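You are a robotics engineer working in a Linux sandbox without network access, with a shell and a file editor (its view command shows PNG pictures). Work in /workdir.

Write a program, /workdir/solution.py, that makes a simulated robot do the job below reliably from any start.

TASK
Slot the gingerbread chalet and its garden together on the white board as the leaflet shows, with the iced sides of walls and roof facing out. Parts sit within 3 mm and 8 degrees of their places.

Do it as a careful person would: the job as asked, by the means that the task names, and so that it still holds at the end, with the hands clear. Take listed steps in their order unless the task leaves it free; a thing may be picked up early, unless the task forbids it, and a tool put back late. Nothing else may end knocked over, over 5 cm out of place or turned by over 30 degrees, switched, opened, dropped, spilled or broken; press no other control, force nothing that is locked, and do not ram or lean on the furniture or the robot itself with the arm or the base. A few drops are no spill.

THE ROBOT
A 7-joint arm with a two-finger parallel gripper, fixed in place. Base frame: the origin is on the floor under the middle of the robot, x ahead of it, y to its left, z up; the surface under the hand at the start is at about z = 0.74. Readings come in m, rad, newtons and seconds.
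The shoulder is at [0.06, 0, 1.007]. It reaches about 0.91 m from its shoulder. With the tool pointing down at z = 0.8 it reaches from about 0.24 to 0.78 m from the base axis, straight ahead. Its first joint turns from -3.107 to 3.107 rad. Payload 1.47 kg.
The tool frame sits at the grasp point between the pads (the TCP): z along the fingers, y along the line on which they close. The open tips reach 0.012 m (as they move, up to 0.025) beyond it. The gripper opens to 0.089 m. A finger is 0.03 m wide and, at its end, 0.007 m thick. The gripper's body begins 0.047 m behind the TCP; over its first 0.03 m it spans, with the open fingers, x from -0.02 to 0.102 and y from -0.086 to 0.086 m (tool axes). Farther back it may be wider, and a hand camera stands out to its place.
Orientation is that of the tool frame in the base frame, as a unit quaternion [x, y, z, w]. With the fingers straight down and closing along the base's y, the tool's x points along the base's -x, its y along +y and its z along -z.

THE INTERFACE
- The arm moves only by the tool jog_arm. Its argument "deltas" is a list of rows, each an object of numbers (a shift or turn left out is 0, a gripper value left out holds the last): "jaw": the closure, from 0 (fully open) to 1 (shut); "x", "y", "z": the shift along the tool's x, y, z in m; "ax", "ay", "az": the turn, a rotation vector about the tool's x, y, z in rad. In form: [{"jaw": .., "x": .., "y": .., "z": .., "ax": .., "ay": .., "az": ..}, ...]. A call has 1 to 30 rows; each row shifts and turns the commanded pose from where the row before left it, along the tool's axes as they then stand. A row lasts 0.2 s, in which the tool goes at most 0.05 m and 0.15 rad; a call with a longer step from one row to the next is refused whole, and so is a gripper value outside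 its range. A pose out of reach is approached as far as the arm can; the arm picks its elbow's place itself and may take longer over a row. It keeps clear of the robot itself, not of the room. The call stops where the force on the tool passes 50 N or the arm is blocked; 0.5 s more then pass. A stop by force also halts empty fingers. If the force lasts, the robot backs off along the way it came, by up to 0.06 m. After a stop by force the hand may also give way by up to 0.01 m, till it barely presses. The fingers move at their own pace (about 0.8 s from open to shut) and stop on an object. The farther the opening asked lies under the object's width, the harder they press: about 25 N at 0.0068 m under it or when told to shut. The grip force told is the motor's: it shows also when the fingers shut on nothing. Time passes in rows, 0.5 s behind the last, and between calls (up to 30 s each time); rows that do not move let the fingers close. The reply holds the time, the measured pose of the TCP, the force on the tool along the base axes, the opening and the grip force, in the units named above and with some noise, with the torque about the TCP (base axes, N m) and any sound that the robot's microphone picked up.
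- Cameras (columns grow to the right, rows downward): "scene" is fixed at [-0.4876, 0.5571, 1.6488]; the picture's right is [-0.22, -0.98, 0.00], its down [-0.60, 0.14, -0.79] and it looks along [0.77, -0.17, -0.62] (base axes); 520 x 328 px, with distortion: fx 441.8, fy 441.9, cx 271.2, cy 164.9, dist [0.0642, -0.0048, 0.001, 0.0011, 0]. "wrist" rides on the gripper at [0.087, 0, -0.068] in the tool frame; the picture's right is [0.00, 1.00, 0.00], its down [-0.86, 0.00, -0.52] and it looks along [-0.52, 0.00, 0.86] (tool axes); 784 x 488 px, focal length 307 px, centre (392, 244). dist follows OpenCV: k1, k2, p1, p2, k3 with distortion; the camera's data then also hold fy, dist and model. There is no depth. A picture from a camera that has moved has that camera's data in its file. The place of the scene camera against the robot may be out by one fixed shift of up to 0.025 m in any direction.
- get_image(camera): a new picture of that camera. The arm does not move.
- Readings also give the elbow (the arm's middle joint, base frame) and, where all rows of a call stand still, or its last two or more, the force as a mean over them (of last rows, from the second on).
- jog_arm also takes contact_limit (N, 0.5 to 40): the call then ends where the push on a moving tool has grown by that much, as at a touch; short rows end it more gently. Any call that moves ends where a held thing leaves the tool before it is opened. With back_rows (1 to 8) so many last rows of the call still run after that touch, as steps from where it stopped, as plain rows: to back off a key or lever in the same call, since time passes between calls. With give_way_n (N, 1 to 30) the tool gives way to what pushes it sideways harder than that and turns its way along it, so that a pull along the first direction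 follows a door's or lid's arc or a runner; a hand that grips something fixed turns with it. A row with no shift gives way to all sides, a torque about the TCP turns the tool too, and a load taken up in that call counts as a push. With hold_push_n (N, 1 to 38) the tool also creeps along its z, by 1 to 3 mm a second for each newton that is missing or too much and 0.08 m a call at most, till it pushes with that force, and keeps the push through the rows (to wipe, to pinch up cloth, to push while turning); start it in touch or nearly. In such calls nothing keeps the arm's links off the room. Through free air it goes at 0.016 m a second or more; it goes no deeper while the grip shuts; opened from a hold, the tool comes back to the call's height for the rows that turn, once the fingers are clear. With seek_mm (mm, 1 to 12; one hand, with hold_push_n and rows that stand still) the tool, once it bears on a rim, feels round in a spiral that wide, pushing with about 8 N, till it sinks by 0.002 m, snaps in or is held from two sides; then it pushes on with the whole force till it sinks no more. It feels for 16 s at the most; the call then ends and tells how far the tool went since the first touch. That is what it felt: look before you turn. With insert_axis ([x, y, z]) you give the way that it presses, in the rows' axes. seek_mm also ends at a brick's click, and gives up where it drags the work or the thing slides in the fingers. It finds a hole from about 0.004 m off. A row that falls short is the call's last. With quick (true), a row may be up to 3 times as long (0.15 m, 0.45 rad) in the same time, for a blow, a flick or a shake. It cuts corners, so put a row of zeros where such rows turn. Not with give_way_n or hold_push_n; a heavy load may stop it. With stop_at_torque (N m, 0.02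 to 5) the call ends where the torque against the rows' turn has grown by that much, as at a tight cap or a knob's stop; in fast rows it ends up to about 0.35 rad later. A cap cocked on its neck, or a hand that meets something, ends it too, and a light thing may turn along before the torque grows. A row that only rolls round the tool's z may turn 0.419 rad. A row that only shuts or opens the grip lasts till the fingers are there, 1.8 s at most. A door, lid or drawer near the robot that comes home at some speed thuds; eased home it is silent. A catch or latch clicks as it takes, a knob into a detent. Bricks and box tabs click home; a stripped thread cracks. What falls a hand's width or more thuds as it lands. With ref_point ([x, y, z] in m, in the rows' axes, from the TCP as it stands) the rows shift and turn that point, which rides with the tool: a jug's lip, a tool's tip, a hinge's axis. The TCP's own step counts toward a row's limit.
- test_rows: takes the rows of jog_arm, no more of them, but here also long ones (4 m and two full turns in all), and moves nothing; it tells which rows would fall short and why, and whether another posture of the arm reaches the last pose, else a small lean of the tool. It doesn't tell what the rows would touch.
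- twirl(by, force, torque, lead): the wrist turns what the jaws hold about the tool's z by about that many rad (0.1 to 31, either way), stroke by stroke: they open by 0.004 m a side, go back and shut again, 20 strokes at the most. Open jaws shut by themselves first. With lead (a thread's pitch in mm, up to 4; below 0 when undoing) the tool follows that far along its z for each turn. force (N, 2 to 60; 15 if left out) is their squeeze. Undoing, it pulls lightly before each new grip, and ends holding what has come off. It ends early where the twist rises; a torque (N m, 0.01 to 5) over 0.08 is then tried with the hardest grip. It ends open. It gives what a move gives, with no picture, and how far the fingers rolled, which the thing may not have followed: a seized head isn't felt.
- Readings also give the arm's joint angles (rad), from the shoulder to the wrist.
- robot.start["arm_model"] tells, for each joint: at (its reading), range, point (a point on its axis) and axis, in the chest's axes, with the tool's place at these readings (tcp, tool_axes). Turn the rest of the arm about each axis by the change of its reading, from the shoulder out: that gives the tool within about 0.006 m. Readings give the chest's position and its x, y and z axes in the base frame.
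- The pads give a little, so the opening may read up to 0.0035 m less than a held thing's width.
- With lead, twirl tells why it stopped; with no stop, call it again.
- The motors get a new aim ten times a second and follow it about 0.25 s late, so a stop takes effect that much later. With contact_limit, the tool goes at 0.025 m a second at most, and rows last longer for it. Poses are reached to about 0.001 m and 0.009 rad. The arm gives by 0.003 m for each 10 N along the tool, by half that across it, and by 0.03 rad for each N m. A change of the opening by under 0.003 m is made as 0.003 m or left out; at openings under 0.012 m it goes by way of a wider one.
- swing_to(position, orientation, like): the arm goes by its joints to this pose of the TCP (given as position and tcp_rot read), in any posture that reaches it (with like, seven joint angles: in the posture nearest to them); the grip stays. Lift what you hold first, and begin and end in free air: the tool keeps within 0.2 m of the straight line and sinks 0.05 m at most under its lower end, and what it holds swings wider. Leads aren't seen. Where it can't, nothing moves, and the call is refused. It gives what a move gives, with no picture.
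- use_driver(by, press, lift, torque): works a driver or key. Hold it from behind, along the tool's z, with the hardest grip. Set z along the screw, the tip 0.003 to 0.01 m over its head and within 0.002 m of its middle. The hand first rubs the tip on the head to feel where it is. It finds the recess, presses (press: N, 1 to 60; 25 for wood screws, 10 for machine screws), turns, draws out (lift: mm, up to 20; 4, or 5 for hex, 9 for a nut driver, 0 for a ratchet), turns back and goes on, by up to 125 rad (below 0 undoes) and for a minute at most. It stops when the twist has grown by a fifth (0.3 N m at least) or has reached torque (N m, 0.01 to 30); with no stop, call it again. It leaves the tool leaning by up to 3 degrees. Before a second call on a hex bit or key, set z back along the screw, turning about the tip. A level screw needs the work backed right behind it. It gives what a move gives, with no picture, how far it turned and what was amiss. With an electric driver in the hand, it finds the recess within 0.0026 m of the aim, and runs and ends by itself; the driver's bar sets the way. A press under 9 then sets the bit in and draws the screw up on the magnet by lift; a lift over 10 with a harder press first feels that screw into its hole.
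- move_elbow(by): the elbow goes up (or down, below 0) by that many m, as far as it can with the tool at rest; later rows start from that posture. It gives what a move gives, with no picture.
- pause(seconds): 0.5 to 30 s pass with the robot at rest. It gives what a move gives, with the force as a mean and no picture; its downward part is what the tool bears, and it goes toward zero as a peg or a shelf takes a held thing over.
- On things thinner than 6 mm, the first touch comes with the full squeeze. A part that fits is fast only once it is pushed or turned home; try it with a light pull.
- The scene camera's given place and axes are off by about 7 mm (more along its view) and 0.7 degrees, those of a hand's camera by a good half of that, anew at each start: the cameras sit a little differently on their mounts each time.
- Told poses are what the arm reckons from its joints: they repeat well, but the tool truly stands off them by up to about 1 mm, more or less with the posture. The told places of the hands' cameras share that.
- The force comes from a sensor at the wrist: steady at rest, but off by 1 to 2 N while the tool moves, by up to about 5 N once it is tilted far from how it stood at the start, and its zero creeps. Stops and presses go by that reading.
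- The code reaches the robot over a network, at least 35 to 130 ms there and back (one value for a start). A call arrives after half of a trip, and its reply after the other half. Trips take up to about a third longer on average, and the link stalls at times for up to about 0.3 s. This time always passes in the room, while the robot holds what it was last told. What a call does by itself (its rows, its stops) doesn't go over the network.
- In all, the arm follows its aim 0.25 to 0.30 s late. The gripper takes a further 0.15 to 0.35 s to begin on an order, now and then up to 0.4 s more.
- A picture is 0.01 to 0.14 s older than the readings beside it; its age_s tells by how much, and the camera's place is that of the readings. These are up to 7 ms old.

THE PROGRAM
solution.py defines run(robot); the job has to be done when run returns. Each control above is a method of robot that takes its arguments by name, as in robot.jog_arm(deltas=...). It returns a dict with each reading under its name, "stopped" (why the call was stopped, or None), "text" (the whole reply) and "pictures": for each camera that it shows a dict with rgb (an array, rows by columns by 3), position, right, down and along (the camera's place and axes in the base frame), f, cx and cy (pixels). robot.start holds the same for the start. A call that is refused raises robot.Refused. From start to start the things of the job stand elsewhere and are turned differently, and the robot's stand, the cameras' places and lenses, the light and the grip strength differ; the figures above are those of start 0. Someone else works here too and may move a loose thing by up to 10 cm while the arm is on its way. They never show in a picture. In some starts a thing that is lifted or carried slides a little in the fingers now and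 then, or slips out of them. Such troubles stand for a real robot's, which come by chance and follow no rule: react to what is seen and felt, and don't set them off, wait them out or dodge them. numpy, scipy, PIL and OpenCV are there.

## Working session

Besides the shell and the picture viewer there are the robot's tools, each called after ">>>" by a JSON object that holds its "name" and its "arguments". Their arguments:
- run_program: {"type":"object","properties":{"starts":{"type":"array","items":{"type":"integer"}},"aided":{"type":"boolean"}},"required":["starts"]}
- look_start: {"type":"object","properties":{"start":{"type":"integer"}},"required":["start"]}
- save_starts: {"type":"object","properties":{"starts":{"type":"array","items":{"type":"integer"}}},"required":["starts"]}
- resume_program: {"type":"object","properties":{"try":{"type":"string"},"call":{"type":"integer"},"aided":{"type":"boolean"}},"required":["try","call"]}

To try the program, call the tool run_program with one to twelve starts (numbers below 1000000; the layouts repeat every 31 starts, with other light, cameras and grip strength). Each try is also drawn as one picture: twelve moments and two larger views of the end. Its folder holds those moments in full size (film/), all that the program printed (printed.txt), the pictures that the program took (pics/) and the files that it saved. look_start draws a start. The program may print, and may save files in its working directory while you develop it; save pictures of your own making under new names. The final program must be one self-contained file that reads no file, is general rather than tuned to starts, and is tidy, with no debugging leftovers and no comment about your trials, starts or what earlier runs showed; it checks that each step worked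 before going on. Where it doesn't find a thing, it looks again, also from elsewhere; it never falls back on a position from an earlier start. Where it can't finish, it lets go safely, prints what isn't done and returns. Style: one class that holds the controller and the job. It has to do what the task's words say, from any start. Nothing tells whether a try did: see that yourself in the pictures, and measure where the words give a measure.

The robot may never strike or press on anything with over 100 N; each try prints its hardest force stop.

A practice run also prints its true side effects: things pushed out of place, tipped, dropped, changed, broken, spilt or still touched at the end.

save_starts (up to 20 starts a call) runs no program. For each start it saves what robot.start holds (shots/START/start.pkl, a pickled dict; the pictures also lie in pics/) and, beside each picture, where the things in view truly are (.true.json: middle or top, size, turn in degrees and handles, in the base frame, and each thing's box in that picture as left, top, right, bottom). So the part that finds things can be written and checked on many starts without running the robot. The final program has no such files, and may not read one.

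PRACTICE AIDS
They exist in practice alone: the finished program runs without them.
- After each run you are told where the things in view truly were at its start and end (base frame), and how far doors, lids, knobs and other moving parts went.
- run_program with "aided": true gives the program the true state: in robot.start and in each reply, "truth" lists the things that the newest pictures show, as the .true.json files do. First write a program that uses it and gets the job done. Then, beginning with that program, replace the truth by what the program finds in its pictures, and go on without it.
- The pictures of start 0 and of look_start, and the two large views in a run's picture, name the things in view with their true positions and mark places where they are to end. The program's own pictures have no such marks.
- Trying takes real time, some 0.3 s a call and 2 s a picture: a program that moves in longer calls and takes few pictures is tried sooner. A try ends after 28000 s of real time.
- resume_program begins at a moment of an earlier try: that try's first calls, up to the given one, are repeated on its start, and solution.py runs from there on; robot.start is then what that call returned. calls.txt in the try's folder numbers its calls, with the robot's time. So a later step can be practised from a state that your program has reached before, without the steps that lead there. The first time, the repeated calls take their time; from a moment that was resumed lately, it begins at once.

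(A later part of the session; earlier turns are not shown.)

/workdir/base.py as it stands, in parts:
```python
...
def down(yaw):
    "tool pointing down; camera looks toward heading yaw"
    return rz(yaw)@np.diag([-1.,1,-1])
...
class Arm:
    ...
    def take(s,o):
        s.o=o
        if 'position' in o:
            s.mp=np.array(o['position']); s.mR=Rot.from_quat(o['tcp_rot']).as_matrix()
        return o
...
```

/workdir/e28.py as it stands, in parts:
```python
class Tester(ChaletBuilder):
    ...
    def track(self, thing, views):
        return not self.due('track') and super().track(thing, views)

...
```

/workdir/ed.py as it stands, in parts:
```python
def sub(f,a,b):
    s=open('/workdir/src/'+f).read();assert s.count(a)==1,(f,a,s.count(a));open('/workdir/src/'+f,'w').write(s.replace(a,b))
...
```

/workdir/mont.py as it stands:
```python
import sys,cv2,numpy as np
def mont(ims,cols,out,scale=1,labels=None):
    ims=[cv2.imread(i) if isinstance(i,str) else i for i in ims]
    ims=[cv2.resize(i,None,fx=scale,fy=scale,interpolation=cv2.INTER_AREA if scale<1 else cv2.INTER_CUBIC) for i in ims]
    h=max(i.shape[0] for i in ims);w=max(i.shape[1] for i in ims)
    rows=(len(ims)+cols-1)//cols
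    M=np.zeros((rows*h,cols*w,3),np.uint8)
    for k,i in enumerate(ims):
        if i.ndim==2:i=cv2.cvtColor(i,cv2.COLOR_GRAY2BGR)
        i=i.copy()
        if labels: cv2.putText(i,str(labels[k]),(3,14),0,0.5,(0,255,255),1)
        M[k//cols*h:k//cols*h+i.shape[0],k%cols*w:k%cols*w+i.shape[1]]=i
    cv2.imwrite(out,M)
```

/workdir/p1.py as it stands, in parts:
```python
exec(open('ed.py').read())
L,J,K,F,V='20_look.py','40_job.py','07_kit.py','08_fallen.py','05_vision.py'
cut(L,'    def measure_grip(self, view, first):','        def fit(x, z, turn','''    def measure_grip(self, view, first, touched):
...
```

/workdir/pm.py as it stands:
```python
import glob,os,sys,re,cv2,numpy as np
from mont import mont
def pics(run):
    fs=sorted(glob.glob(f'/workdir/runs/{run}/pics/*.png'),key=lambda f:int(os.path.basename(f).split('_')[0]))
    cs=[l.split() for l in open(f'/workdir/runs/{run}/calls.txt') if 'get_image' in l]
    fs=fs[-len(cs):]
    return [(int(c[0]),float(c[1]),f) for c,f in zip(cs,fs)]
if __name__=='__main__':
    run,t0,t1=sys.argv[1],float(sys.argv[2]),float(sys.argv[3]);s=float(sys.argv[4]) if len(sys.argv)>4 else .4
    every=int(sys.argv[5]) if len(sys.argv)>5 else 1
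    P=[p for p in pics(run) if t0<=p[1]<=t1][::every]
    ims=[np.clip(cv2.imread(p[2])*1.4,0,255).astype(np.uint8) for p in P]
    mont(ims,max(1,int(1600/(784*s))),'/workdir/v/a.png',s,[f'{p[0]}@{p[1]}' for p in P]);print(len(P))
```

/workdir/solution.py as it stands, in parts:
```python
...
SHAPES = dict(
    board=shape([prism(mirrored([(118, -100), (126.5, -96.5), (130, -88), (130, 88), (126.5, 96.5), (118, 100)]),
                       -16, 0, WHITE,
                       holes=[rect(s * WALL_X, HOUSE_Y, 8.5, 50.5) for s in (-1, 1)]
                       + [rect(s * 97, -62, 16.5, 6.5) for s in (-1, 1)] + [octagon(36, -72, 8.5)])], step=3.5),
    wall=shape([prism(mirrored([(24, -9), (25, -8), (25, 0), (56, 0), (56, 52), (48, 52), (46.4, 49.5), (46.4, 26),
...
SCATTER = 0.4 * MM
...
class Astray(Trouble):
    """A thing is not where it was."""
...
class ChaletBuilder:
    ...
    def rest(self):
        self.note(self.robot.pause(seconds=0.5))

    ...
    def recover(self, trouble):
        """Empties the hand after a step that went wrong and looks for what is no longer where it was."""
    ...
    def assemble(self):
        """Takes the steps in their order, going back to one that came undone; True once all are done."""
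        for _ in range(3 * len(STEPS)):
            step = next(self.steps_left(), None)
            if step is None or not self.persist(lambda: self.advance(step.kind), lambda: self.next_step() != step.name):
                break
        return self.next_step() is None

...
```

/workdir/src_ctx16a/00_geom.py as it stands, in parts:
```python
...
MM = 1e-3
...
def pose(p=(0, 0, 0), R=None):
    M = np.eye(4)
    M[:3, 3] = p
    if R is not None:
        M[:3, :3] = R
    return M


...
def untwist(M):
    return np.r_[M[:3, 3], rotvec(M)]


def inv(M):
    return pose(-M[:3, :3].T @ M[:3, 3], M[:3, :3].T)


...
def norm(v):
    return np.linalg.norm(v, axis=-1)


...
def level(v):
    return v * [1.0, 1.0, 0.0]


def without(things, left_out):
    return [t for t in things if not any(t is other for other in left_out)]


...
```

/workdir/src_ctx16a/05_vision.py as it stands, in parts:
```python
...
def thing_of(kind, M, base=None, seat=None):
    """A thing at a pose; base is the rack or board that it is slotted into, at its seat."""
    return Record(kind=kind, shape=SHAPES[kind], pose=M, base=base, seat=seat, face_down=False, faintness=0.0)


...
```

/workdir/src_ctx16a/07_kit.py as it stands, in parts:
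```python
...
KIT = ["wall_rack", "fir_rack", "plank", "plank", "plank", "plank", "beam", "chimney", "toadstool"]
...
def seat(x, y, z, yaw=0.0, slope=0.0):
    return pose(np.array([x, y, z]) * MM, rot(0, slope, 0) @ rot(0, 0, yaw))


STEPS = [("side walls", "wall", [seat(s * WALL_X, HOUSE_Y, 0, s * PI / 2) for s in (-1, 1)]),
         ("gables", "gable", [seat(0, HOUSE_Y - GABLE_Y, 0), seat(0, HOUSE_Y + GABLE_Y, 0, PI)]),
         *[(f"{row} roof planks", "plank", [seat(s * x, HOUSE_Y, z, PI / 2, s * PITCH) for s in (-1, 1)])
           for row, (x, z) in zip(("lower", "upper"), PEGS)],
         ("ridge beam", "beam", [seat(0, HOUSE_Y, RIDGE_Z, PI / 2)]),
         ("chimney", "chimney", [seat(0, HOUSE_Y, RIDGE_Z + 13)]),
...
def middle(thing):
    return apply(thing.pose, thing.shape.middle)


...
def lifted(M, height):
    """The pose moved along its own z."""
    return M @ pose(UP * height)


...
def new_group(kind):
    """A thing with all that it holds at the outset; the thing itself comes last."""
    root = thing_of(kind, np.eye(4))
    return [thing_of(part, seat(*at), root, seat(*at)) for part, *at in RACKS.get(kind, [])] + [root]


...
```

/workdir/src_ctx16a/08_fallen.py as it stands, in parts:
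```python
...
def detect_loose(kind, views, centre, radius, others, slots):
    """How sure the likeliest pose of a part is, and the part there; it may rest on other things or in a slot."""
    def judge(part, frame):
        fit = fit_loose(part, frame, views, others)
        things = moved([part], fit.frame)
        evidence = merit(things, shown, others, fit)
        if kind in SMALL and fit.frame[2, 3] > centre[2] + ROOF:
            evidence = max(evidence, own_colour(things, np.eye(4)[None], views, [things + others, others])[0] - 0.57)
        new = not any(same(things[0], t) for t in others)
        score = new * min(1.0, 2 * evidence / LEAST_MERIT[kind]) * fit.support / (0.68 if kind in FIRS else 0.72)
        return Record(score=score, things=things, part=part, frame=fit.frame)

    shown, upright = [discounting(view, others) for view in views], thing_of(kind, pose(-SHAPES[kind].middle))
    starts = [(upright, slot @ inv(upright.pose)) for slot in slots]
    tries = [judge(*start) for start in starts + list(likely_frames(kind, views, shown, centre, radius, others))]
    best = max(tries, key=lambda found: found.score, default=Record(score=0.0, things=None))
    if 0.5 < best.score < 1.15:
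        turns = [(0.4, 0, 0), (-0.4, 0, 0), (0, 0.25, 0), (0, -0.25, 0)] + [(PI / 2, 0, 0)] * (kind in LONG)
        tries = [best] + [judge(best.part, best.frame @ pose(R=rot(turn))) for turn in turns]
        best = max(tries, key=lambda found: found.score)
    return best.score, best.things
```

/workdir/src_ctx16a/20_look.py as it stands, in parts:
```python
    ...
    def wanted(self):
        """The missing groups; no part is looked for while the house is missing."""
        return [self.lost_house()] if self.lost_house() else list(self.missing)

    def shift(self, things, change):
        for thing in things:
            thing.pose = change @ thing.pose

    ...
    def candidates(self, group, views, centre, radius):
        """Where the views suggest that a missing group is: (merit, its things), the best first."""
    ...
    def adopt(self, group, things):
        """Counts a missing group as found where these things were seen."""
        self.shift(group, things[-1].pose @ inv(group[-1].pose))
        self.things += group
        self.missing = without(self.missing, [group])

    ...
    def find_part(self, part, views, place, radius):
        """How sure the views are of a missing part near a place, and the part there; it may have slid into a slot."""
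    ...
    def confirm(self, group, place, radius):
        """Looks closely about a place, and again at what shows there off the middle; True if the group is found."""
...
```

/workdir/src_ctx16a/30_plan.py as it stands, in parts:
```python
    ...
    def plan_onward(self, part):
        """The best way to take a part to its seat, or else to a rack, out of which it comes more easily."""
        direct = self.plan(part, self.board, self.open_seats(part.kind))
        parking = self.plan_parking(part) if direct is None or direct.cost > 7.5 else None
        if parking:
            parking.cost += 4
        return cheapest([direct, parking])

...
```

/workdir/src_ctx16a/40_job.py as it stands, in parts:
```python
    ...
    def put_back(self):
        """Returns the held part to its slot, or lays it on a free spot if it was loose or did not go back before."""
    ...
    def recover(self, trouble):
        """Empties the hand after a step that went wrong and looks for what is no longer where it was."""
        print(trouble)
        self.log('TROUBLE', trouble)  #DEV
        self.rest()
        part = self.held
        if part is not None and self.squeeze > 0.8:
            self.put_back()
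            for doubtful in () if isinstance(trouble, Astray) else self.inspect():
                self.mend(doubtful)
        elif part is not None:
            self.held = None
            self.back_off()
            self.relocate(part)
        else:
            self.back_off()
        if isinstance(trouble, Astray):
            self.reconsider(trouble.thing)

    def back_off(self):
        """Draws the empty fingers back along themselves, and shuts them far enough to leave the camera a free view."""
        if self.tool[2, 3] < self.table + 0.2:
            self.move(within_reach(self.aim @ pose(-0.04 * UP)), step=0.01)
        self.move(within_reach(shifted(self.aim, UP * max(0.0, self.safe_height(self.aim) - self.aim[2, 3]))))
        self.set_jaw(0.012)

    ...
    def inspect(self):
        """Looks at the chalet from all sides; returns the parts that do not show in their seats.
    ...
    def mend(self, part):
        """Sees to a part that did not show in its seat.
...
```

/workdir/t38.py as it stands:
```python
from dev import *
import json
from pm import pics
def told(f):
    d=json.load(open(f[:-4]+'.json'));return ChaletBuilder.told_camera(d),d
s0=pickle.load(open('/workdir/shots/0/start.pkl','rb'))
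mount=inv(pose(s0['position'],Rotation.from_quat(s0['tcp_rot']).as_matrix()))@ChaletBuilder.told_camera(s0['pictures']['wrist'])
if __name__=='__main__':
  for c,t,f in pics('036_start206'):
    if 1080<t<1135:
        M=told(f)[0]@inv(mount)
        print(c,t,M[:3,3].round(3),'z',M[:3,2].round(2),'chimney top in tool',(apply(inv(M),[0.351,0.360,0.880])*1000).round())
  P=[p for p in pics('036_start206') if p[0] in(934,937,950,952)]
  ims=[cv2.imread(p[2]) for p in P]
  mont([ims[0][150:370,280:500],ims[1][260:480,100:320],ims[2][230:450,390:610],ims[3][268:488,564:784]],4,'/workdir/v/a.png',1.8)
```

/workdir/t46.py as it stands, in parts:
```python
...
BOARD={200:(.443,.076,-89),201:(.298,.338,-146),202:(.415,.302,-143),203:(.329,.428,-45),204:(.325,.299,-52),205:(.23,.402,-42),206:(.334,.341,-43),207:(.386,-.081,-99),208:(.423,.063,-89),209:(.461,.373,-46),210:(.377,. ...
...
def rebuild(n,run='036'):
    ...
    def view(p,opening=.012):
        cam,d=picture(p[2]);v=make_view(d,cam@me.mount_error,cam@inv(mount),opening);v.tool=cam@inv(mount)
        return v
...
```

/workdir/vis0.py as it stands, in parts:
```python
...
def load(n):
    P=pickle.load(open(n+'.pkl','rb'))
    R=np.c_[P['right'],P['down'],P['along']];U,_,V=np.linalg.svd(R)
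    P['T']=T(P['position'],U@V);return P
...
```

```bash
cd /workdir && cat src/30_plan.py
```

```text
    # ------------------------------------------------------------------ planning

    def outline_with(self, extra):
        """The outline, seen from above, round the things, the places where planks lay and some extra points."""
        points = np.vstack([cloud(self.things)[::5], *extra] + [spot[:3, 3] for spot in self.vacant])
        return cv2.convexHull(points[:, :2].astype(np.float32))

    def clear_area(self):
        """The area between the robot and the things, where nothing unknown stands."""
        return self.outline_with([SHOULDER])

    def crowding(self, M, opening, points, axis, least):
        """A cost for the hand's nearness to the points as it comes along the axis; infinite if it won't fit."""
        low = hand_corners(M, opening)[:, 2] - self.table
        if low.min() < 0.5 * MM or low[16:].min() < 4 * MM:
            return np.inf
        gap = 1.0
        for back in [0 * axis, 0.015 * axis, 0.04 * axis] + [SLANT * axis + 0.03 * UP] * int(axis[2] < 0.95):
            gap = min(gap, clearance(shifted(M, back), opening, points))
            if gap < least:
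                return np.inf
        return (max(0.0, 4 * MM - gap) / (2 * MM)) ** 2

    def comes_free(self, part, axis):
        """Whether nothing hangs over a part in this direction; straight up, only other parts can."""
        points, normals = np.moveaxis(part.shape.faces, 1, 0)
        points = apply(part.pose, spread_out(points[normals @ part.pose[:3, :3].T @ axis > 0.2], 60)) + 6 * MM * axis
        others = [t for t in without(self.things, [part]) if t.kind in HANDLING or axis[2] < 0.999]
        return unhidden(middle(part) + axis, points, others).all()

    def takes(self, part, options):
        """Those of the grips that have room to take the part and to draw it out, roughly the best first."""
        area, around = self.clear_area(), cloud(self.things)
        around = around[norm(around - middle(part)) < 0.18]
        straight = [upward(part)] * int(upward(part)[2] > 0.6 and self.comes_free(part, upward(part)))
        options = [(cost + strain(M) + trespass(M, area) + repetition(M, self.blocked), M, width)
                   for cost, M, width in options]
        options = [option for option in options if option[0] < np.inf]
        for cost, M, width in sorted(options, key=lambda option: option[0]):
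            backward = M[2, 2] > -0.9 if part.kind in SMALL else upward(part)[2] < 0.95
            for axis in straight + [-M[:3, 2]] * int(backward):
                crowding = self.crowding(M, width + 2 * ROOM, around, axis, MM)
                if crowding < np.inf and self.comes_free(part, axis):
                    grip = inv(M) @ part.pose
                    yield Record(part=part, cost=cost, crowding=crowding, grip=grip, width=width, axis=axis)
                    break

    def best_takes(self, part, options):
        return sorted(itertools.islice(self.takes(part, options), 12), key=lambda take: take.cost + take.crowding)

    def plan(self, part, base, seats):
        """The best way to take the part to one of the seats of the board or rack, or None."""
        way, area, scene = HANDLING[part.kind], self.clear_area(), cloud(without(self.things, [part]))
        turns = [np.eye(3)] if part.kind in ICED else spins(part.kind)[::2 if part.kind == "toadstool" else 1]
        ends = []
        for place in seats:
            frame = base.pose @ place
            near = scene[(norm(scene - frame[:3, 3]) < 0.2) & (scene[:, 2] > frame[2, 3] - 0.04)]
            ends += [(place, pose(R=turn), frame, near) for turn in turns]
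        best, least_rest = Record(cost=np.inf), 0.0
        for take in self.takes(part, () if part.face_down else grips(part)):
            if take.cost + least_rest >= best.cost:
                break
            puts = [frame @ turn @ inv(take.grip) for _, turn, frame, _ in ends]
            doubts = [6 if base is self.board else 2 * abs(put[:3, 1] @ base.pose[:3, 0]) for put in puts]
            totals = [take.cost + take.crowding + strain(put) + trespass(put, area) + steep(take) * doubt
                      for put, doubt in zip(puts, doubts)]
            for k in np.argsort(totals):
                place, turn, frame, near = ends[k]
                if totals[k] + least_rest >= best.cost:
                    break
                for short in np.arange(0, way.short + MM / 2, MM):
                    rest = self.crowding(shifted(puts[k], frame[:3, 2] * short), take.width + 2 * ROOM, near,
                                         frame[:3, 2], 0.4 * MM)
                    if rest < np.inf:
                        rest = min(rest, 1.5) + 2.5 * short / way.entry
                        if totals[k] + rest < best.cost:
                            least_rest = 0.8 * rest if way.short else 0.0
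                            best = Record(cost=totals[k] + rest, take=take, base=base, seat=place, turn=turn,
                                          short=short)
                        break
        return best if best.cost < np.inf else None

    def plan_parking(self, part):
        """The best way to stand a loose part in a free slot of a rack, or None."""
        return cheapest(self.plan(part, rack, slots) for rack, slots in self.free_slots(part.kind)
                        if slots and part.base is None)

    def plan_onward(self, part):
        """The best way to take a part to its seat, or else to a rack, out of which it comes more easily."""
        direct = self.plan(part, self.board, self.open_seats(part.kind))
        parking = self.plan_parking(part) if direct is None or direct.cost > 7.5 else None
        if parking:
            parking.cost += 4
        return cheapest([direct, parking])

    def prospect(self, part):
        """A cost for getting on with a loose part from where it is, straight away or else by lifting it out."""
        if part.face_down:
            ways = [take.cost + take.crowding for take in self.takes(part, turning_grips(part))]
        else:
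            ways = [plan.cost for plan in [self.plan_onward(part)] if plan]
        if ways:
            return min(ways)
        return next((25 + take.cost + take.crowding for take in self.takes(part, rough_grips(part))), np.inf)

    def spots(self, part):
        """Level frames on which a part may be laid: where planks lay before, or on the emptied rack of the walls."""
        racks = [t.pose for t in self.things if t.kind == "wall_rack" and len(self.group(t)) == 1 and part.kind in LONG]
        return [frame @ pose(R=rot(0, 0, k * PI / 4)) for frame in self.vacant + racks for k in range(8)]

    def room_to_lay(self, part, M, path, width):
        """A cost for laying the part at this pose with the hand on this path; infinite if there is no room."""
        laid, points, area = thing_of(part.kind, M), cloud(without(self.things, [part])), self.clear_area()
        points = points[norm(points - M[:3, 3]) < 0.25]
        cost = max(strain(put) + trespass(put, area) for put in path)
        beside = points[points[:, 2] > cloud([laid])[:, 2].min() + 2 * MM]
        if cost == np.inf or outline_gap(laid, beside) < (0.03 if part.kind in SMALL else 0.01):
            return np.inf
        return cost + max(self.crowding(put, width + 2 * ROOM, points, UP, 0.5 * MM) for put in path)

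    def plan_stopover(self, part, anyway):
        """A take, and a pose on a free spot from which the part goes on more easily; None if there is none."""
        start, onward = part.pose, None if anyway else self.plan_onward(part)
        best = (onward.cost - 2 if onward else np.inf, None)
        for take in self.best_takes(part, rough_grips(part))[:1 if onward else None]:
            loosed, laid = laying(take)
            for spot in self.spots(part):
                part.pose = spot @ laid
                cost = self.room_to_lay(part, spot @ loosed, [spot @ loosed @ inv(take.grip)], take.width)
                if cost < best[0]:
                    best = min(best, (cost + self.prospect(part), (take, spot @ loosed)), key=lambda option: option[0])
            part.pose = start
            if best[1]:
                return best[1]

    def plan_turnover(self, plank):
        """A take, a spot and the hand's path over it for turning a plank face up; None if there is none."""
        for take in self.best_takes(plank, turning_grips(plank)):
            cost, spot = min(((self.room_to_lay(plank, spot, turning_path(spot), take.width), spot)
                              for spot in self.spots(plank)), key=lambda option: option[0], default=(np.inf, None))
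            if cost < np.inf:
                return take, spot

    def small_ones_by(self, part, gap):
        """The loose small parts that stand on the part or within the gap of it."""
        return [t for t in without(self.things, [part])
                if t.kind in SMALL and t.base is None and outline_gap(part, cloud([t])) < gap]

    def neighbours(self, part):
        """The firs and loose small parts that may be in the way of taking a part, the nearest first."""
        firs = [t for t in without(self.things, [part]) if t.kind in FIRS and t.base is not self.board]
        gaps = [(outline_gap(part, cloud([t])), t) for t in firs + self.small_ones_by(part, 0.05)]
        return [t for gap, t in sorted(gaps, key=lambda entry: entry[0]) if gap < 0.05]

    def fingering(self, part, shift):
        """A pose, leaning as little as may be, in which the closed tips bear on a lying part.

        An edge on its middle slides it over the table; to get it off anything else, a corner hooks into a hole."""
        skin, points, options = cloud([part]), cloud(without(self.things, [part])), []
        points = points[norm(points - middle(part)) < 0.36]
        yaw = np.arctan2(part.pose[1, 0] - part.pose[0, 1], part.pose[0, 0] + part.pose[1, 1])
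        holes = HOLES.get(part.kind, []) * int(part.pose[2, 2] > 0.7 and part.pose[2, 3] > self.table + 3 * MM)
        leans = np.radians(np.arange(15 if holes else 10, 55, 5))
        for along, pitch in list(itertools.product(holes, (0.3, -0.3))) or [(0.0, 0.0)]:
            spot = middle(part) + along * MM * part.pose[:3, 0]
            spot[2] = skin[norm(level(skin - spot)) < 9 * MM, 2].max()
            for turn, lean in itertools.product(np.arange(8) * PI / 4, np.r_[leans, -leans]):
                R = downward(yaw + turn) @ rot(lean, 0, 0) @ rot(0, pitch, 0)
                tips = hand_corners(pose(R=R), 0.0)[:16]
                M = pose(spot - tips[tips[:, 2] < tips[:, 2].min() + MM].mean(0), R)
                options.append((abs(lean) + 1.5 * abs(np.sin(turn)) + strain(shifted(M, UP * 0.02)), M))
        best = (np.inf, None)
        for cost, M in sorted(options, key=lambda option: option[0]):
            for share, axis in ((0, -M[:3, 2]), (0.5, -M[:3, 2]), (1, UP)):
                if cost < best[0]:
                    cost += self.crowding(shifted(M, share * shift), 0.0, points, axis, 2 * MM)
            best = min(best, (cost, M), key=lambda option: option[0])
        return best[1]

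    def plan_drag(self, part):
        """A shift over free ground, among the other things, that makes a lying part easier to take; or None."""
        start, points, heights = part.pose, cloud(without(self.things, [part])), cloud([part])[:, 2]
        if heights.max() > self.table + 0.045 or np.ptp(heights) > 0.028:
            return None
        points = points[(points[:, 2] > heights.min() + 2 * MM) & (points[:, 2] < heights.max() + 4 * MM)]
        inward, best = unit(level(SHOULDER - middle(part))), (self.prospect(part) - 1, None)
        least, ground, flat = min(outline_gap(part, points), 0.008), self.outline_with([]), start
        if part.kind in LONG and 0.7 < start[2, 2] < 0.995:
            flat = shifted(resting(part.kind, rot(0, 0, np.arctan2(start[1, 0], start[0, 0]))).pose,
                           np.r_[middle(part)[:2], self.table])
        for angle in sorted(np.arange(-7, 9) * PI / 8, key=abs):
            for steps in range(1, 13):
                shift = 0.01 * steps * rot(0, 0, angle) @ inward
                part.pose = shifted(start, shift)
                if outline_gap(part, points) < least - MM or beyond(ground, middle(part)) > 0 or 0.15 * steps > best[0]:
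                    break
                part.pose = shifted(flat, shift)
                cost = self.prospect(part) + 0.15 * steps if steps % 2 == 0 else np.inf
                part.pose = start
                if cost < best[0] and self.fingering(part, shift) is not None:
                    best = (cost, shift)
        part.pose = start
        return best[1]
```

```bash
cd /workdir && sed -n 76,135p src/10_motion.py && python - <<'E'
from ed import *
sub('08_fallen.py','''    """How sure the likeliest pose of a part is, and the part there; it may rest on other things or in a slot."""
''','''    """How sure the likeliest pose of a part is, and the part there; it may rest on other things or in a slot.

    A plank that has slid squarely onto another shows no colour of its own, so those places are tried as well."""
''')
sub('08_fallen.py','''    starts = [(upright, slot @ inv(upright.pose)) for slot in slots]
''','''    stacked = [lifted(t.pose, 8 * MM) for t in others
               if t.kind == kind == "plank" and t.base and norm(level(middle(t) - centre)) < radius]
    starts = [(upright, place @ inv(upright.pose)) for place in slots + stacked]
''')
sub('40_job.py','''            self.put_back()
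            for doubtful in () if isinstance(trouble, Astray) else self.inspect():
                self.mend(doubtful)
''','''            place = middle(part)
            self.put_back()
            if not isinstance(trouble, Astray):
                self.find_hindrance(place)
''')
sub('40_job.py','''    def back_off(self):
''','''    def find_hindrance(self, place):
        """Looks for what held a part up at this place: a missing part that lies there, or one that is not down."""
        for group in self.wanted():
            self.confirm(group, place, 0.08)
        for doubtful in self.inspect():
            self.mend(doubtful)

    def back_off(self):
''')
E
cat > t93.py <<'E'
from t46 import *
import base64,zlib
BOARD[414]=(.364,.322,-45)
me=rebuild(414,'061')
P={p[0]:p for p in me.P}
V=[me.view(p) for p in me.P[:8]]
me.surveyed=False;me.vacant=[];me.blocked=[];me.missing=[];me.held=None
for kind in KIT:
    g=new_group(kind);me.missing=[g]
    sc,th=me.candidates(g,V,me.board.pose[:3,3],.65)[0];print(kind,round(sc,2),middle(th[-1]))
    me.adopt(g,th)
    if kind=='wall_rack': me.things=without(me.things,g[:-1])
pl=sorted((t for t in me.things if t.kind=='plank'),key=lambda t:t.pose[1,3])[1:];me.vacant=[t.pose for t in pl];me.things=without(me.things,pl)
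me.surveyed=True
for name,kind,seats in STEPS[:3]:
    for s in seats: me.things.append(thing_of(kind,me.board.pose@s,me.board,s))
V=[me.view(P[i]) for i in (732,734,736,738)]
me.track(me.board,V)
c=thing_of('plank',me.board.pose@STEPS[3][2][0])
t=time.time();sc,th=me.find_part(c,V,np.r_[middle(c)[:2],me.table],.15);print(sc,middle(th[0]),untwist(inv(me.things[-2].pose)@th[0].pose)*1000,c.face_down,c.base,time.time()-t)
pickle.dump({k:v for k,v in vars(me).items() if k not in('log','versus','view','P')},open('c414.pkl','wb'))
c.pose=th[0].pose;me.things.append(c)
p=me.plan_onward(c);print(p and (p.cost,p.short,p.take.axis,p.seat[:3,3],untwist(p.take.grip)))
E
python t93.py
```

```text
    return sum(5 * (M[:3, 1] @ other[:3, 1]) ** 8 for other in blocked if norm(M[:3, 3] - other[:3, 3]) < 0.025)


def cheapest(plans):
    return min(filter(None, plans), key=lambda plan: plan.cost, default=None)


class Trouble(Exception):
    """A step did not work out."""


class Lost(Trouble):
    """A thing does not show anywhere."""

    def __init__(self, kind):
        super().__init__(f"no {kind} is in sight")


class Astray(Trouble):
    """A thing is not where it was."""

    def __init__(self, thing):
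        super().__init__(f"the {thing.kind} is not where it was")
        self.thing = thing


class ChaletBuilder:
    def __init__(self, robot):
        self.robot, self.arm = robot, robot.start["arm_model"]
        self.things, self.board, self.missing, self.vacant, self.blocked = [], None, [], [], []
        self.held = self.held_width = self.grip = self.origin = None
        self.note(robot.start)
        self.aim, self.doubt = self.tool.copy(), SCATTER ** 2
        self.mount = inv(self.tool) @ self.told_camera(robot.start["pictures"]["wrist"])
        self.mount_error = np.eye(4)
        self.table = TABLE_GUESS
        self.white, self.surveyed = None, False

    # ------------------------------------------------------------------ moving

    def note(self, reply):
        self.reply = reply
        self.note_tool(pose(reply["position"], Rotation.from_quat(reply["tcp_rot"]).as_matrix()))
        self.opening, self.squeeze = reply["opening"], reply["finger_force"]
        self.force = np.array(reply.get("mean force", reply["ft_force"]))
        self.joints = np.array(reply["joint angles"])

    def note_tool(self, M):
        self.tool = M
        if self.held is not None:
            self.held.pose = M @ self.grip

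    def rows(self, path, step, turn):
        """Rows that lead from the commanded pose through the poses of the path, and where each ends."""
        rows, ends, at = [], [], self.aim
        for goal in path:
            shift, spin = goal[:3, 3] - at[:3, 3], rotvec(inv(at) @ goal)
            count = max(1, int(np.ceil(max(norm(shift) / step, norm(spin) / turn) - 1e-6)))
            for _ in range(count):
                rows.append(dict(zip(("x", "y", "z", "ax", "ay", "az"),
wall_rack 2.33 [0.18 0.46 0.75]
fir_rack 2.57 [0.42 0.52 0.75]
plank 1.68 [0.49 0.04 0.74]
plank 1.65 [0.65 0.3  0.74]
plank 1.64 [0.58 0.21 0.74]
plank 1.58 [0.22 0.49 0.74]
beam 1.77 [0.72 0.21 0.75]
chimney 1.72 [0.57 0.09 0.76]
toadstool 1.64 [0.22 0.29 0.76]
1.2345679012345678 [0.34 0.38 0.83] [  0.86   1.82   7.74 -89.31  -3.65   0.03] False None 45.588682889938354
(np.float64(3.1666666666666687), np.float64(0.006), array([-0.38,  0.39,  0.84]), array([-0.02,  0.03,  0.07]), array([ 0.  ,  0.  ,  0.03,  3.14, -0.  ,  0.  ]))
```

```bash
cd /workdir && cat > h414.py <<'E'
import sys,glob,base64,zlib,pickle
from t38 import *
st=pickle.load(open('c414.pkl','rb'))
st['vacant']=[v for v in st['vacant'] if v[0,3]>.3]
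st.update(mount=mount,held=None,held_width=None,grip=None,origin=None,missing=[],doubt=SCATTER**2)
for th in st['things']: th.shape=None
blob=base64.b64encode(zlib.compress(pickle.dumps(st))).decode()
src=''.join(open(x).read() for x in sorted(glob.glob('src/*.py')))
src+=f'''

def run(robot):
    import pickle,zlib,base64
    b=ChaletBuilder.__new__(ChaletBuilder);b.__dict__.update(pickle.loads(zlib.decompress(base64.b64decode("{blob}"))));b.robot=robot
    b.arm=pickle.loads(base64.b64decode("{base64.b64encode(pickle.dumps(s0['arm_model'])).decode()}"))
    b.arm=robot.start.get('arm_model',b.arm)
    for t in b.things: t.shape=SHAPES[t.kind]
    b.rest();b.aim=b.tool.copy()
    c=thing_of('plank',b.board.pose@STEPS[3][2][0]);b.things.append(c)
    b.recover(Astray(c))
    del STEPS[5:]
    print('ASSEMBLED',b.assemble(),[t.kind for t in b.inspect()])
'''
open('solution.py','w').write(src)
E
python h414.py
```

```text
(no output)
```

>>> {"name": "resume_program", "arguments": {"try": "061_start414", "call": 730}}

```text
start 414: the program ran to its end; ended at 1402 s after 476 calls; force stops 0; side effects: none; picture: runs/062_start414/film.png
truly, at the start (base frame, m): gingerbread board middle [0.364, 0.322, 0.748], turned -45.0 degrees; gingerbread side wall middle [0.135, 0.412, 0.783], turned -48.0 degrees; gingerbread gable middle [0.202, 0.473, 0.798], turned -48.0 degrees; gingerbread side wall middle [0.168, 0.442, 0.783], turned -48.0 degrees; gingerbread gable middle [0.235, 0.503, 0.798], turned -48.0 degrees; gingerbread roof plank middle [0.487, 0.042, 0.744], turned 46.0 degrees; gingerbread roof plank middle [0.646, 0.302, 0.744], turned 137.0 degrees; gingerbread roof plank middle [0.515, 0.156, 0.744], turned 48.0 degrees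; gingerbread roof plank middle [0.579, 0.21, 0.744], turned 36.0 degrees; sugar ridge beam middle [0.718, 0.208, 0.746], turned 49.0 degrees; red-dotted fir half middle [0.319, 0.619, 0.789], turned -44.0 degrees; white-dotted fir half middle [0.37, 0.571, 0.784], turned -44.0 degrees; red-dotted fir half middle [0.42, 0.522, 0.789], turned -44.0 degrees; white-dotted fir half middle [0.47, 0.474, 0.784], turned -44.0 degrees; gingerbread chimney middle [0.572, 0.09, 0.759], turned 36.0 degrees; marzipan toadstool middle [0.223, 0.289, 0.759], turned 60.0 degrees
truly, at the end (base frame, m): gingerbread board middle [0.365, 0.321, 0.748], turned -45.0 degrees; gingerbread side wall middle [0.351, 0.372, 0.777], turned -135.0 degrees; gingerbread gable middle [0.353, 0.309, 0.802], turned -45.0 degrees; gingerbread side wall middle [0.416, 0.306, 0.777], turned 45.0 degrees; gingerbread gable middle [0.413, 0.368, 0.802], turned 135.0 degrees; gingerbread roof plank middle [0.402, 0.32, 0.834], turned 135.0 degrees; gingerbread roof plank middle [0.364, 0.358, 0.834], turned 135.0 degrees; gingerbread roof plank middle [0.423, 0.299, 0.819], turned 135.0 degrees; gingerbread roof plank middle [0.344, 0.378, 0.819], turned 135.0 degrees; sugar ridge beam middle [0.384, 0.339, 0.845], turned -45.0 degrees; red-dotted fir half middle [0.319, 0.619, 0.789], turned -44.0 degrees; white-dotted fir half middle [0.37, 0.571, 0.784], turned -44.0 degrees; red-dotted fir half middle [0.42, 0.522, 0.789], turned -44.0 degrees; white-dotted fir half middle [0.47, 0.474, 0.784], turned -44.0 degrees; gingerbread chimney middle [0.572, 0.09, 0.759], turned 36.0 degrees; marzipan toadstool middle [0.223, 0.289, 0.759], turned 60.0 degrees
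the plank is not where it was
the plank does not go in
ASSEMBLED True []
```

```bash
cd /workdir && cp final_061.py solution.py
```

```text
(no output)
```

```bash
cd /workdir && cat lg.sh; ./lg.sh 062_start414 0 2000 'PLAN\|DOWN\|PRESS\|TROUBLE\|confirm\|held\|misfit\|cocked' | cut -c1-200 | head -90
```

```text
#!/bin/bash
# lg.sh RUN T0 T1 [pattern]
f=/workdir/runs/$1/log.txt
awk -v a=$2 -v b=$3 '$1>=a && $1<=b' $f | grep -E "${4:-.}" | sed -E 's/np\.float64//g; s/ +/ /g; s/\[ /[/g' | cut -c1-${W:-150}
```

```bash
cd /workdir && sed -n 135,288p src/10_motion.py
```

```text
                rows.append(dict(zip(("x", "y", "z", "ax", "ay", "az"),
                                     map(float, np.r_[shift @ at[:3, :3], spin] / count))))
                at = pose(at[:3, 3] + shift / count, at[:3, :3] @ rot(spin / count))
                ends.append(at)
        return rows, ends

    def move(self, *path, step=0.04, turn=0.14, limit=None, settle=0):
        """Follows the path; False if a touch, a lost part or the arm's reach ended it early."""
        rows, ends = self.rows(path, step, turn)
        length = sum(norm([r["x"], r["y"], r["z"]]) + 0.2 * norm([r["ax"], r["ay"], r["az"]]) for r in rows)
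        rows += [{}] * settle
        options = {} if limit is None else dict(contact_limit=float(limit))
        for first in range(0, len(rows), 30):
            self.note(self.robot.jog_arm(deltas=rows[first:first + 30], **options))
            if self.reply["stopped"] or "out of reach" in self.reply["text"]:
                self.log('EARLY', self.reply["stopped"], [l for l in self.reply["text"].split('\n') if 'reach' in l], self.joints, self.opening * 1000, self.squeeze)  #DEV
                self.aim, self.doubt = self.tool.copy(), MM ** 2
                return False
        self.follow(ends[-1], length)
        return True

    def follow(self, aim, length):
        """Keeps the reckoned command true: it drifts on long ways, while each landing only scatters about it."""
        self.doubt += 4e-6 * length
        gain = self.doubt / (self.doubt + SCATTER ** 2)
        self.aim, self.doubt = aim @ twist(gain * untwist(inv(aim) @ self.tool)), self.doubt * (1 - gain)

    def set_jaw(self, opening):
        self.note(self.robot.jog_arm(deltas=[dict(jaw=float(np.clip(1 - opening / FULL, 0, 1)))]))

    def rest(self):
        self.note(self.robot.pause(seconds=0.5))

    def creep(self, goal, way, limit, leeway=0.0, free=None):
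        """Goes along the way to the goal in short steps until the push passes the limit; returns what is left.

        At a slanting touch it steps aside, within the leeway, instead of going on.  If it begins in touch,
        it is told the force that the free hand reads."""
        def left(M):
            return (goal[:3, 3] - M[:3, 3]) @ way

        self.rest()
        free, asides, first = self.force if free is None else free, 0, goal[:3, 3]
        for _ in range(2 * int(left(self.tool) / MM) + 12):
            if norm(self.force - free) > 0.4:
                self.rest()
            load = self.force - free
            push = -load @ way
            side = load + push * way
            self.log('  creep', left(self.tool) * 1000, (goal[:3, 3] - self.tool[:3, 3] - left(self.tool) * way) * 1000, load, self.squeeze, 'm' * ('mean force' in self.reply))  #DEV
            if norm(load) < 0.4:
                free = free + 0.2 * load
            if left(self.tool) < 0.3 * MM:
                break
            aside = shifted(goal, 0.45 * MM * unit(side))
            if asides < 3 and norm(side) > max(0.45, 0.25 * push) and norm(aside[:3, 3] - first) < leeway:
                goal, step, asides = aside, 0.0, asides + 1
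            elif push > limit:
                break
            else:
                step, asides = 0.9 * MM, 0
            if not self.move(shifted(goal, way * (step - left(self.aim)))):
                break
        return left(self.tool)

    def hang(self, M):
        """How far the hand and what it holds reach below the TCP at this pose."""
        points = [hand_corners(M, self.opening)]
        if self.held is not None:
            points.append(apply(M @ self.grip, self.held.shape.points))
        return M[2, 3] - np.vstack(points)[:, 2].min()

    def safe_height(self, goal):
        """The height at which the hand can go from here to the goal over everything on the table."""
        top = cloud(without(self.things + self.lost_house(), [self.held]))[:, 2].max(initial=self.table + 0.105)
        return top + 0.025 + max(self.hang(self.aim), self.hang(goal))

    def route(self, goal, height):
        """Up and round the robot to above the goal; the last joint never passes its stop."""
        start = self.aim
        (lean0, _), (lean1, _) = lean_and_heading(start), lean_and_heading(goal)
        turn0, turn1 = winding(start), winding(goal)
        if abs(self.joints[6]) > PI / 2:
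            turn0 = PI - self.joints[6] + wrap(turn0 - PI + self.joints[6])
        a, b = (np.array([azimuth(M[:3, 3]), radius_of(M[:3, 3]), max(M[2, 3], height), turn, *lean])
                for M, turn, lean in ((start, turn0, lean0), (goal, turn1, lean1)))
        d = b - a
        count = int(np.ceil(max(np.hypot(d[0] * max(a[1], b[1]), norm(d[1:3])) / 0.039,
                                (abs(d[0] + d[3]) + norm(d[4:])) / 0.135, 1)))
        return [within_reach(pose(polar(*s[:3]), rot(s[4:]) @ downward(s[0] + s[3])))
                for s in a + np.linspace(0, 1, count + 1)[:, None] * d]

    def travel(self, goal, roughly=False):
        """Goes over everything to above the goal, by way of the plain posture if the arm's joints run out."""
        for fresh_posture in (False, True):
            if fresh_posture:
                self.take_posture()
            if self.move(*self.route(goal, self.safe_height(goal)), settle=2):
                return
            if self.reply["stopped"]:
                self.check_hold()
                raise Trouble("the arm was stopped on its way")
        if not roughly:
            raise Trouble("the arm does not get there")

    def descend(self, goal, part=None):
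        """Goes to a pose that should be free, stopping at a touch, which casts doubt on the place of the part."""
        if self.move(goal, step=0.01, limit=4, settle=1):
            return
        if part is None:
            self.check_hold()
            raise Trouble("something is in the way")
        self.blocked.append(goal)
        part.base, part.seat = None, None
        raise Astray(part)

    def tool_at(self, joints):
        """The tool's pose at these joint angles."""
        M = pose(self.reply["chest position"])
        for point, axis, turn in zip(self.arm["point"], self.arm["axis"], joints - self.arm["at"]):
            M = M @ pose(point, rot(turn * np.array(axis))) @ pose(-np.array(point))
        return M @ pose(self.arm["tcp"], np.transpose(self.arm["tool_axes"]))

    def take_posture(self):
        """Swings the arm, a little at a time and with the hand kept high, to its plain posture with the elbow up."""
        self.move(within_reach(shifted(self.aim, UP * max(0.0, self.table + 0.33 - self.aim[2, 3]))))
        plain = np.array([azimuth(self.tool[:3, 3]), -0.2, 0.0, 1.96, 0.0, 1.39, 0.0])
        shares = np.linspace(0, 1, int(np.abs(plain - self.joints).max() / 0.5) + 2)[1:, None]
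        paths = [self.joints + shares * (plain - self.joints) - np.sin(PI * shares) * np.eye(7)[1] * back
                 for back in (0.0, 0.2, 0.4, 0.6)]
        for joints in max(paths, key=lambda path: min(self.table + 0.26, *(self.tool_at(q)[2, 3] for q in path))):
            goal = self.tool_at(joints)
            with contextlib.suppress(self.robot.Refused):
                self.note(self.robot.swing_to(position=goal[:3, 3].tolist(), like=joints.tolist(),
                                              orientation=Rotation.from_matrix(goal[:3, :3]).as_quat().tolist()))
            self.log('  swung', joints, self.joints, self.tool[:3, 3])  #DEV
        self.aim, self.doubt = self.tool.copy(), MM ** 2
        self.log('POSTURE', self.joints)  #DEV

    def mind_posture(self):
        """Goes back to the plain posture if the elbow or the wrist has wandered far from it."""
        if abs(wrap(self.joints[0] - azimuth(self.tool[:3, 3]))) > 1.0 or self.joints[5] < 0:
            self.take_posture()

    def log(self, *a):  #DEV
        with open('log.txt', 'a') as f:  #DEV
            print(self.reply['t'], *[np.round(x, 2) if isinstance(x, (np.ndarray, float)) else x for x in a], file=f)  #DEV

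    def versus(self, thing):  #DEV
        names = dict(wall='side wall', gable='gable', plank='plank', beam='beam', red_fir='red-dot', white_fir='white-dot', chimney='chimney', toadstool='toadstool', board='board')  #DEV
        true = [t for t in self.truth or [] if names.get(thing.kind, '?') in t['name']]  #DEV
        if not true: return '?'  #DEV
        t = min(true, key=lambda t: norm(middle(thing) - t['centre']))  #DEV
        return f"err {np.round((middle(thing) - t['centre']) * 1000, 1)} tilt {t['tilt']} yaw {t['yaw']}"  #DEV
```

```bash
cd /workdir && ./lg.sh 062_start414 0 2000 'PLAN|DOWN|PRESS|TROUBLE|confirm|held|misfit|cocked' | head -70
```

```text
861.3 TROUBLE the plank is not where it was
880.5 confirm plank 1.12 [0.34 0.38 0.83] [0. -0.57 0.82] ? None
880.5 PLAN plank 3.17 6.0 [0. -0. 0.03 3.14 -0. -0. ] board
935.1 held ? board ? to go [-1.5 -12. 52.38 5.55 4.09 -5.85]
937.4 held ? board ? to go [0.7 -0.7 26.89 4.5 -2.01 -0.85]
958.1 held ? board ? to go [1.05 -0.42 7.84 0.85 -3.62 2.06]
958.1 DOWN plank [0. 0. 0.] 7.84 short 6.0
959.6 held ? board ? to go [1.26 -0.18 16.6 7.42 -6.06 4.48]
988.3 held ? board ? to go [0.5 -1.37 7.23 -2.42 -3.48 -2.42]
988.3 DOWN plank [1. 0. 0.] 7.23 short 6.0
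989.8 held ? board ? to go [0.49 -1.57 16.45 0.77 -7.17 -0.59]
1013.4 held ? board ? to go [-0.89 1.23 6.93 -12.89 -2.08 -1.13]
1013.4 DOWN plank [-1. 0. 0.] 6.95 short 6.0
1014.8 held ? board ? to go [-0.86 0.63 16.09 -8.57 -0.6 -0. ]
1034.7 held ? board ? to go [0.39 -2.25 7.3 -2.01 -2.23 -0.65]
1034.7 DOWN plank [0. 0.9 0. ] 7.3 short 6.0
1036.2 held ? board ? to go [0.69 -2.5 16.48 0.26 1.3 -3.22]
1061.5 held ? board ? to go [1.3 1.01 7.16 -7.26 -5.14 0.49]
1061.5 DOWN plank [0. -0.9 0. ] 7.24 short 6.0
1063.1 held ? board ? to go [1.94 0.06 16. -4.7 -2.59 -3.09]
1091.7 held ? board ? to go [1.08 1.86 7.07 -5.14 -1.29 12.05]
1091.7 DOWN plank [0. 0. 11.] 7.15 short 6.0
1093.3 held ? board ? to go [0.81 1.11 16.4 0.78 0.05 13.98]
1108.5 held ? board ? to go [0.15 -0.21 7. -9.25 6.52 -14.23]
1108.5 DOWN plank [0. 0. -11.] 7.32 short 6.0
1110.0 held ? board ? to go [-0.04 -0.26 15.74 -1.66 4.91 -11.86]
1129.4 held ? board ? to go [2.34 -0.42 6.9 -6.02 0.62 -3.74]
1129.4 DOWN plank [2. 0. 0.] 7.0 short 6.0
1130.9 held ? board ? to go [2.2 -0.77 16.06 0.8 2.29 -0.66]
1149.1 held ? board ? to go [-0.93 1.35 7.2 -1.79 -0.28 0.11]
1149.1 DOWN plank [-2. 0. 0.] 7.2 short 6.0
1150.5 TROUBLE the plank does not go in
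1207.8 cocked? 1.8 1.61
1207.8 misfit plank [0. 0.72 -0.31 14.95 -3.71 0.15] 264 [0.89, 0.9, 0.81, 0.85] ?
1207.8 cocked? 1.85 1.3
1207.8 misfit plank [0.28 -0.61 0.23 -12.15 -3.07 1.59] 611 [0.88, 0.88, 0.55, 0.5] ?
1207.8 PLAN plank 3.17 6.0 [0. 0. 0.03 3.14 -0. -0. ] board
1235.2 held ? board ? to go [-0.54 -12.01 52.8 13.33 7.12 -3.12]
1237.4 held ? board ? to go [-0.3 -0.78 26.9 6.31 0.1 4.42]
1270.2 held ? board ? to go [-0.35 -0.76 5.11 -2.1 0.54 -0.46]
1270.2 DOWN plank [0. 0. 0.] 5.11 short 6.0
1274.9 cocked? 1.72 1.19
1274.9 misfit plank [0.1 -0.06 -0.69 -1.56 -22.84 0.18] 172 [0.86, 0.83, 0.74, 0.7] ?
1274.9 PLAN plank 3.38 6.0 [0. 0. 0.03 0. 3.14 0. ] board
1304.0 held ? board ? to go [0.18 -12.66 53.02 10.15 -8.14 -6.63]
1306.2 held ? board ? to go [-2.000e-02 -6.000e-02 2.730e+01 1.269e+01 5.040e+00 -4.000e-02]
1325.7 held ? board ? to go [0.34 -0.22 5.48 -4.13 5.98 6.91]
1325.7 DOWN plank [0. 0. 0.] 5.48 short 6.0
1330.4 cocked? 1.58 1.18
1330.4 misfit plank [-0.16 -0.21 -0.42 9.47 23.21 0.22] 172 [0.83, 0.83, 0.75, 0.76] ?
1330.4 PLAN beam 1.57 0.0 [0. 0. 0.03 3.14 -0. -0. ] board
1359.8 held ? board ? to go [-2.31 -2.31 33.94 8.2 5.5 -0.3 ]
1361.2 held ? board ? to go [1. -0.76 27.12 -2.02 -0.94 -0.62]
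1383.4 held ? board ? to go [-0.49 -0.02 -1.68 -2.53 -5.53 0.87]
1383.4 DOWN beam [0. 0. 0.] -1.68 short 0.0
1386.6 misfit beam [-0.27 -0.3 -2.15 1.65 -4.97 0.58] 164 [0.92, 0.9, 0.76, 0.8] ?
1401.4 cocked? 1.78 1.16
1401.4 misfit plank [0.25 0.03 -0. 16.25 6.69 5.81] 566 [0.87, 0.86, 0.78, 0.67] ?
1401.4 misfit beam [0.13 -0.27 0.01 -7.66 -7.61 0.5 ] 660 [0.97, 0.97, 0.96, 0.76] ?
1401.4 cocked? 1.82 1.25
1401.4 misfit plank [-0.49 1.21 -0.28 -2.92 -3.36 -0.91] 456 [0.87, 0.92, 0.76, 0.48] ?
1401.4 cocked? 1.78 1.4
1401.4 misfit plank [-0.26 -0.69 -0.35 -28.26 -12.36 5.66] 472 [0.83, 0.83, 0.79, 0.48] ?
1401.4 cocked? 1.8 1.18
1401.4 misfit plank [0.13 0.67 -0.28 21.77 -6.4 -2.15] 552 [0.91, 0.89, 0.72, 0.61] ?
```

```bash
cd /workdir && ls shots | tr '\n' ' '; ls shots/11/pics; cat > t94.py <<'E'
from t46 import *
import dev
dev.likely_frames=lambda *a:[]
def board(n):
    for f in glob.glob(f'/workdir/shots/{n%31}/pics/*.true.json'):
        d=json.load(open(f));d=d if isinstance(d,list) else d.get('things',d)
        for t in d:
            if t['name']=='gingerbread board': return (*t['centre'][:2],t['yaw'])
for n in range(403,415):
    BOARD[n]=board(n)
    try: me=rebuild(n,'061')
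    except Exception as e: print(n,e);continue
    for name,kind,seats in STEPS[:3 if n==414 else None]:
        for s in seats: me.things.append(thing_of(kind,me.board.pose@s,me.board,s))
    if n==414:
        idx=[k for k in range(len(me.P)-3) if me.P[k][1]>2000 and me.P[k+3][0]-me.P[k][0]==6 and 9<me.P[k+3][1]-me.P[k][1]<13 and me.P[k][0]-me.P[k-1][0]>20]
    else: idx=[len(me.P)-4]
    for k in idx:
        V=[me.view(p) for p in me.P[k:k+4]]
        ok=me.track(me.board,V);out=[]
        for off in ([0,0,0],[2,0,0],[-2,0,0],[0,2,0],[0,0,-2]):
            ch=pose(me.board.pose[:3,:3]@np.array(off)*MM);me.shift(me.things,ch)
            out.append(detect_loose('plank',V,np.r_[me.board.pose[:2,3],me.table],.15,me.things,[])[0]);me.shift(me.things,inv(ch))
        print(n,me.P[k][1],ok,np.array(out),flush=True)
E
python t94.py
```

```text
0 1 10 11 12 13 14 15 16 17 18 19 2 20 21 22 23 24 25 26 27 28 29 3 30 4 5 6 7 8 9 000_scene.json
000_scene.png
000_scene.true.json
000_wrist.json
000_wrist.png
000_wrist.true.json
403 1331.3 True [-0. -0. -0. -0. -0.]
404 1995.3 True [-0. -0. -0. -0. -0.]
405 1435.6 True [-0. -0. -0. -0. -0.]
406 1505.6 True [-0. -0. -0. -0. -0.]
407 2293.2 True [-0. -0. -0. -0. -0.]
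408 1218.7 True [-0. -0. -0. -0. -0.]
409 1358.4 True [-0. -0. -0. -0. -0.]
410 1963.9 True [-0. -0. -0. -0. -0.]
411 1645.9 True [-0.   -0.    0.06  0.   -0.  ]
412 1549.5 True [-0. -0. -0. -0. -0.]
413 1629.8 True [-0. -0. -0. -0. -0.]
414 2162.5 True [1.07 1.07 0.   0.94 1.05]
414 2410.2 True [0.   1.02 0.   0.   1.01]
414 2646.4 True [-0.   0.   0.1 -0.  -0. ]
414 2782.5 True [-0. -0. -0. -0. -0.]
414 3169.0 True [-0.  0. -0. -0. -0.]
```

```bash
cd /workdir && python - <<'E'
from pm import *
P=pics('061_start414')
import subprocess
ids=[]
for t in (2162.5,2410.2,2646.4):
    k=[i for i,p in enumerate(P) if p[1]==t][0];ids+=[P[k+1],P[k+3]]
mont([np.clip(cv2.imread(p[2])[110:330,260:530]*1.4,0,255).astype(np.uint8) for p in ids],3,'/workdir/v/a.png',1.8,[f'{p[0]}@{p[1]}' for p in ids])
E
```

```text
(no output)
```

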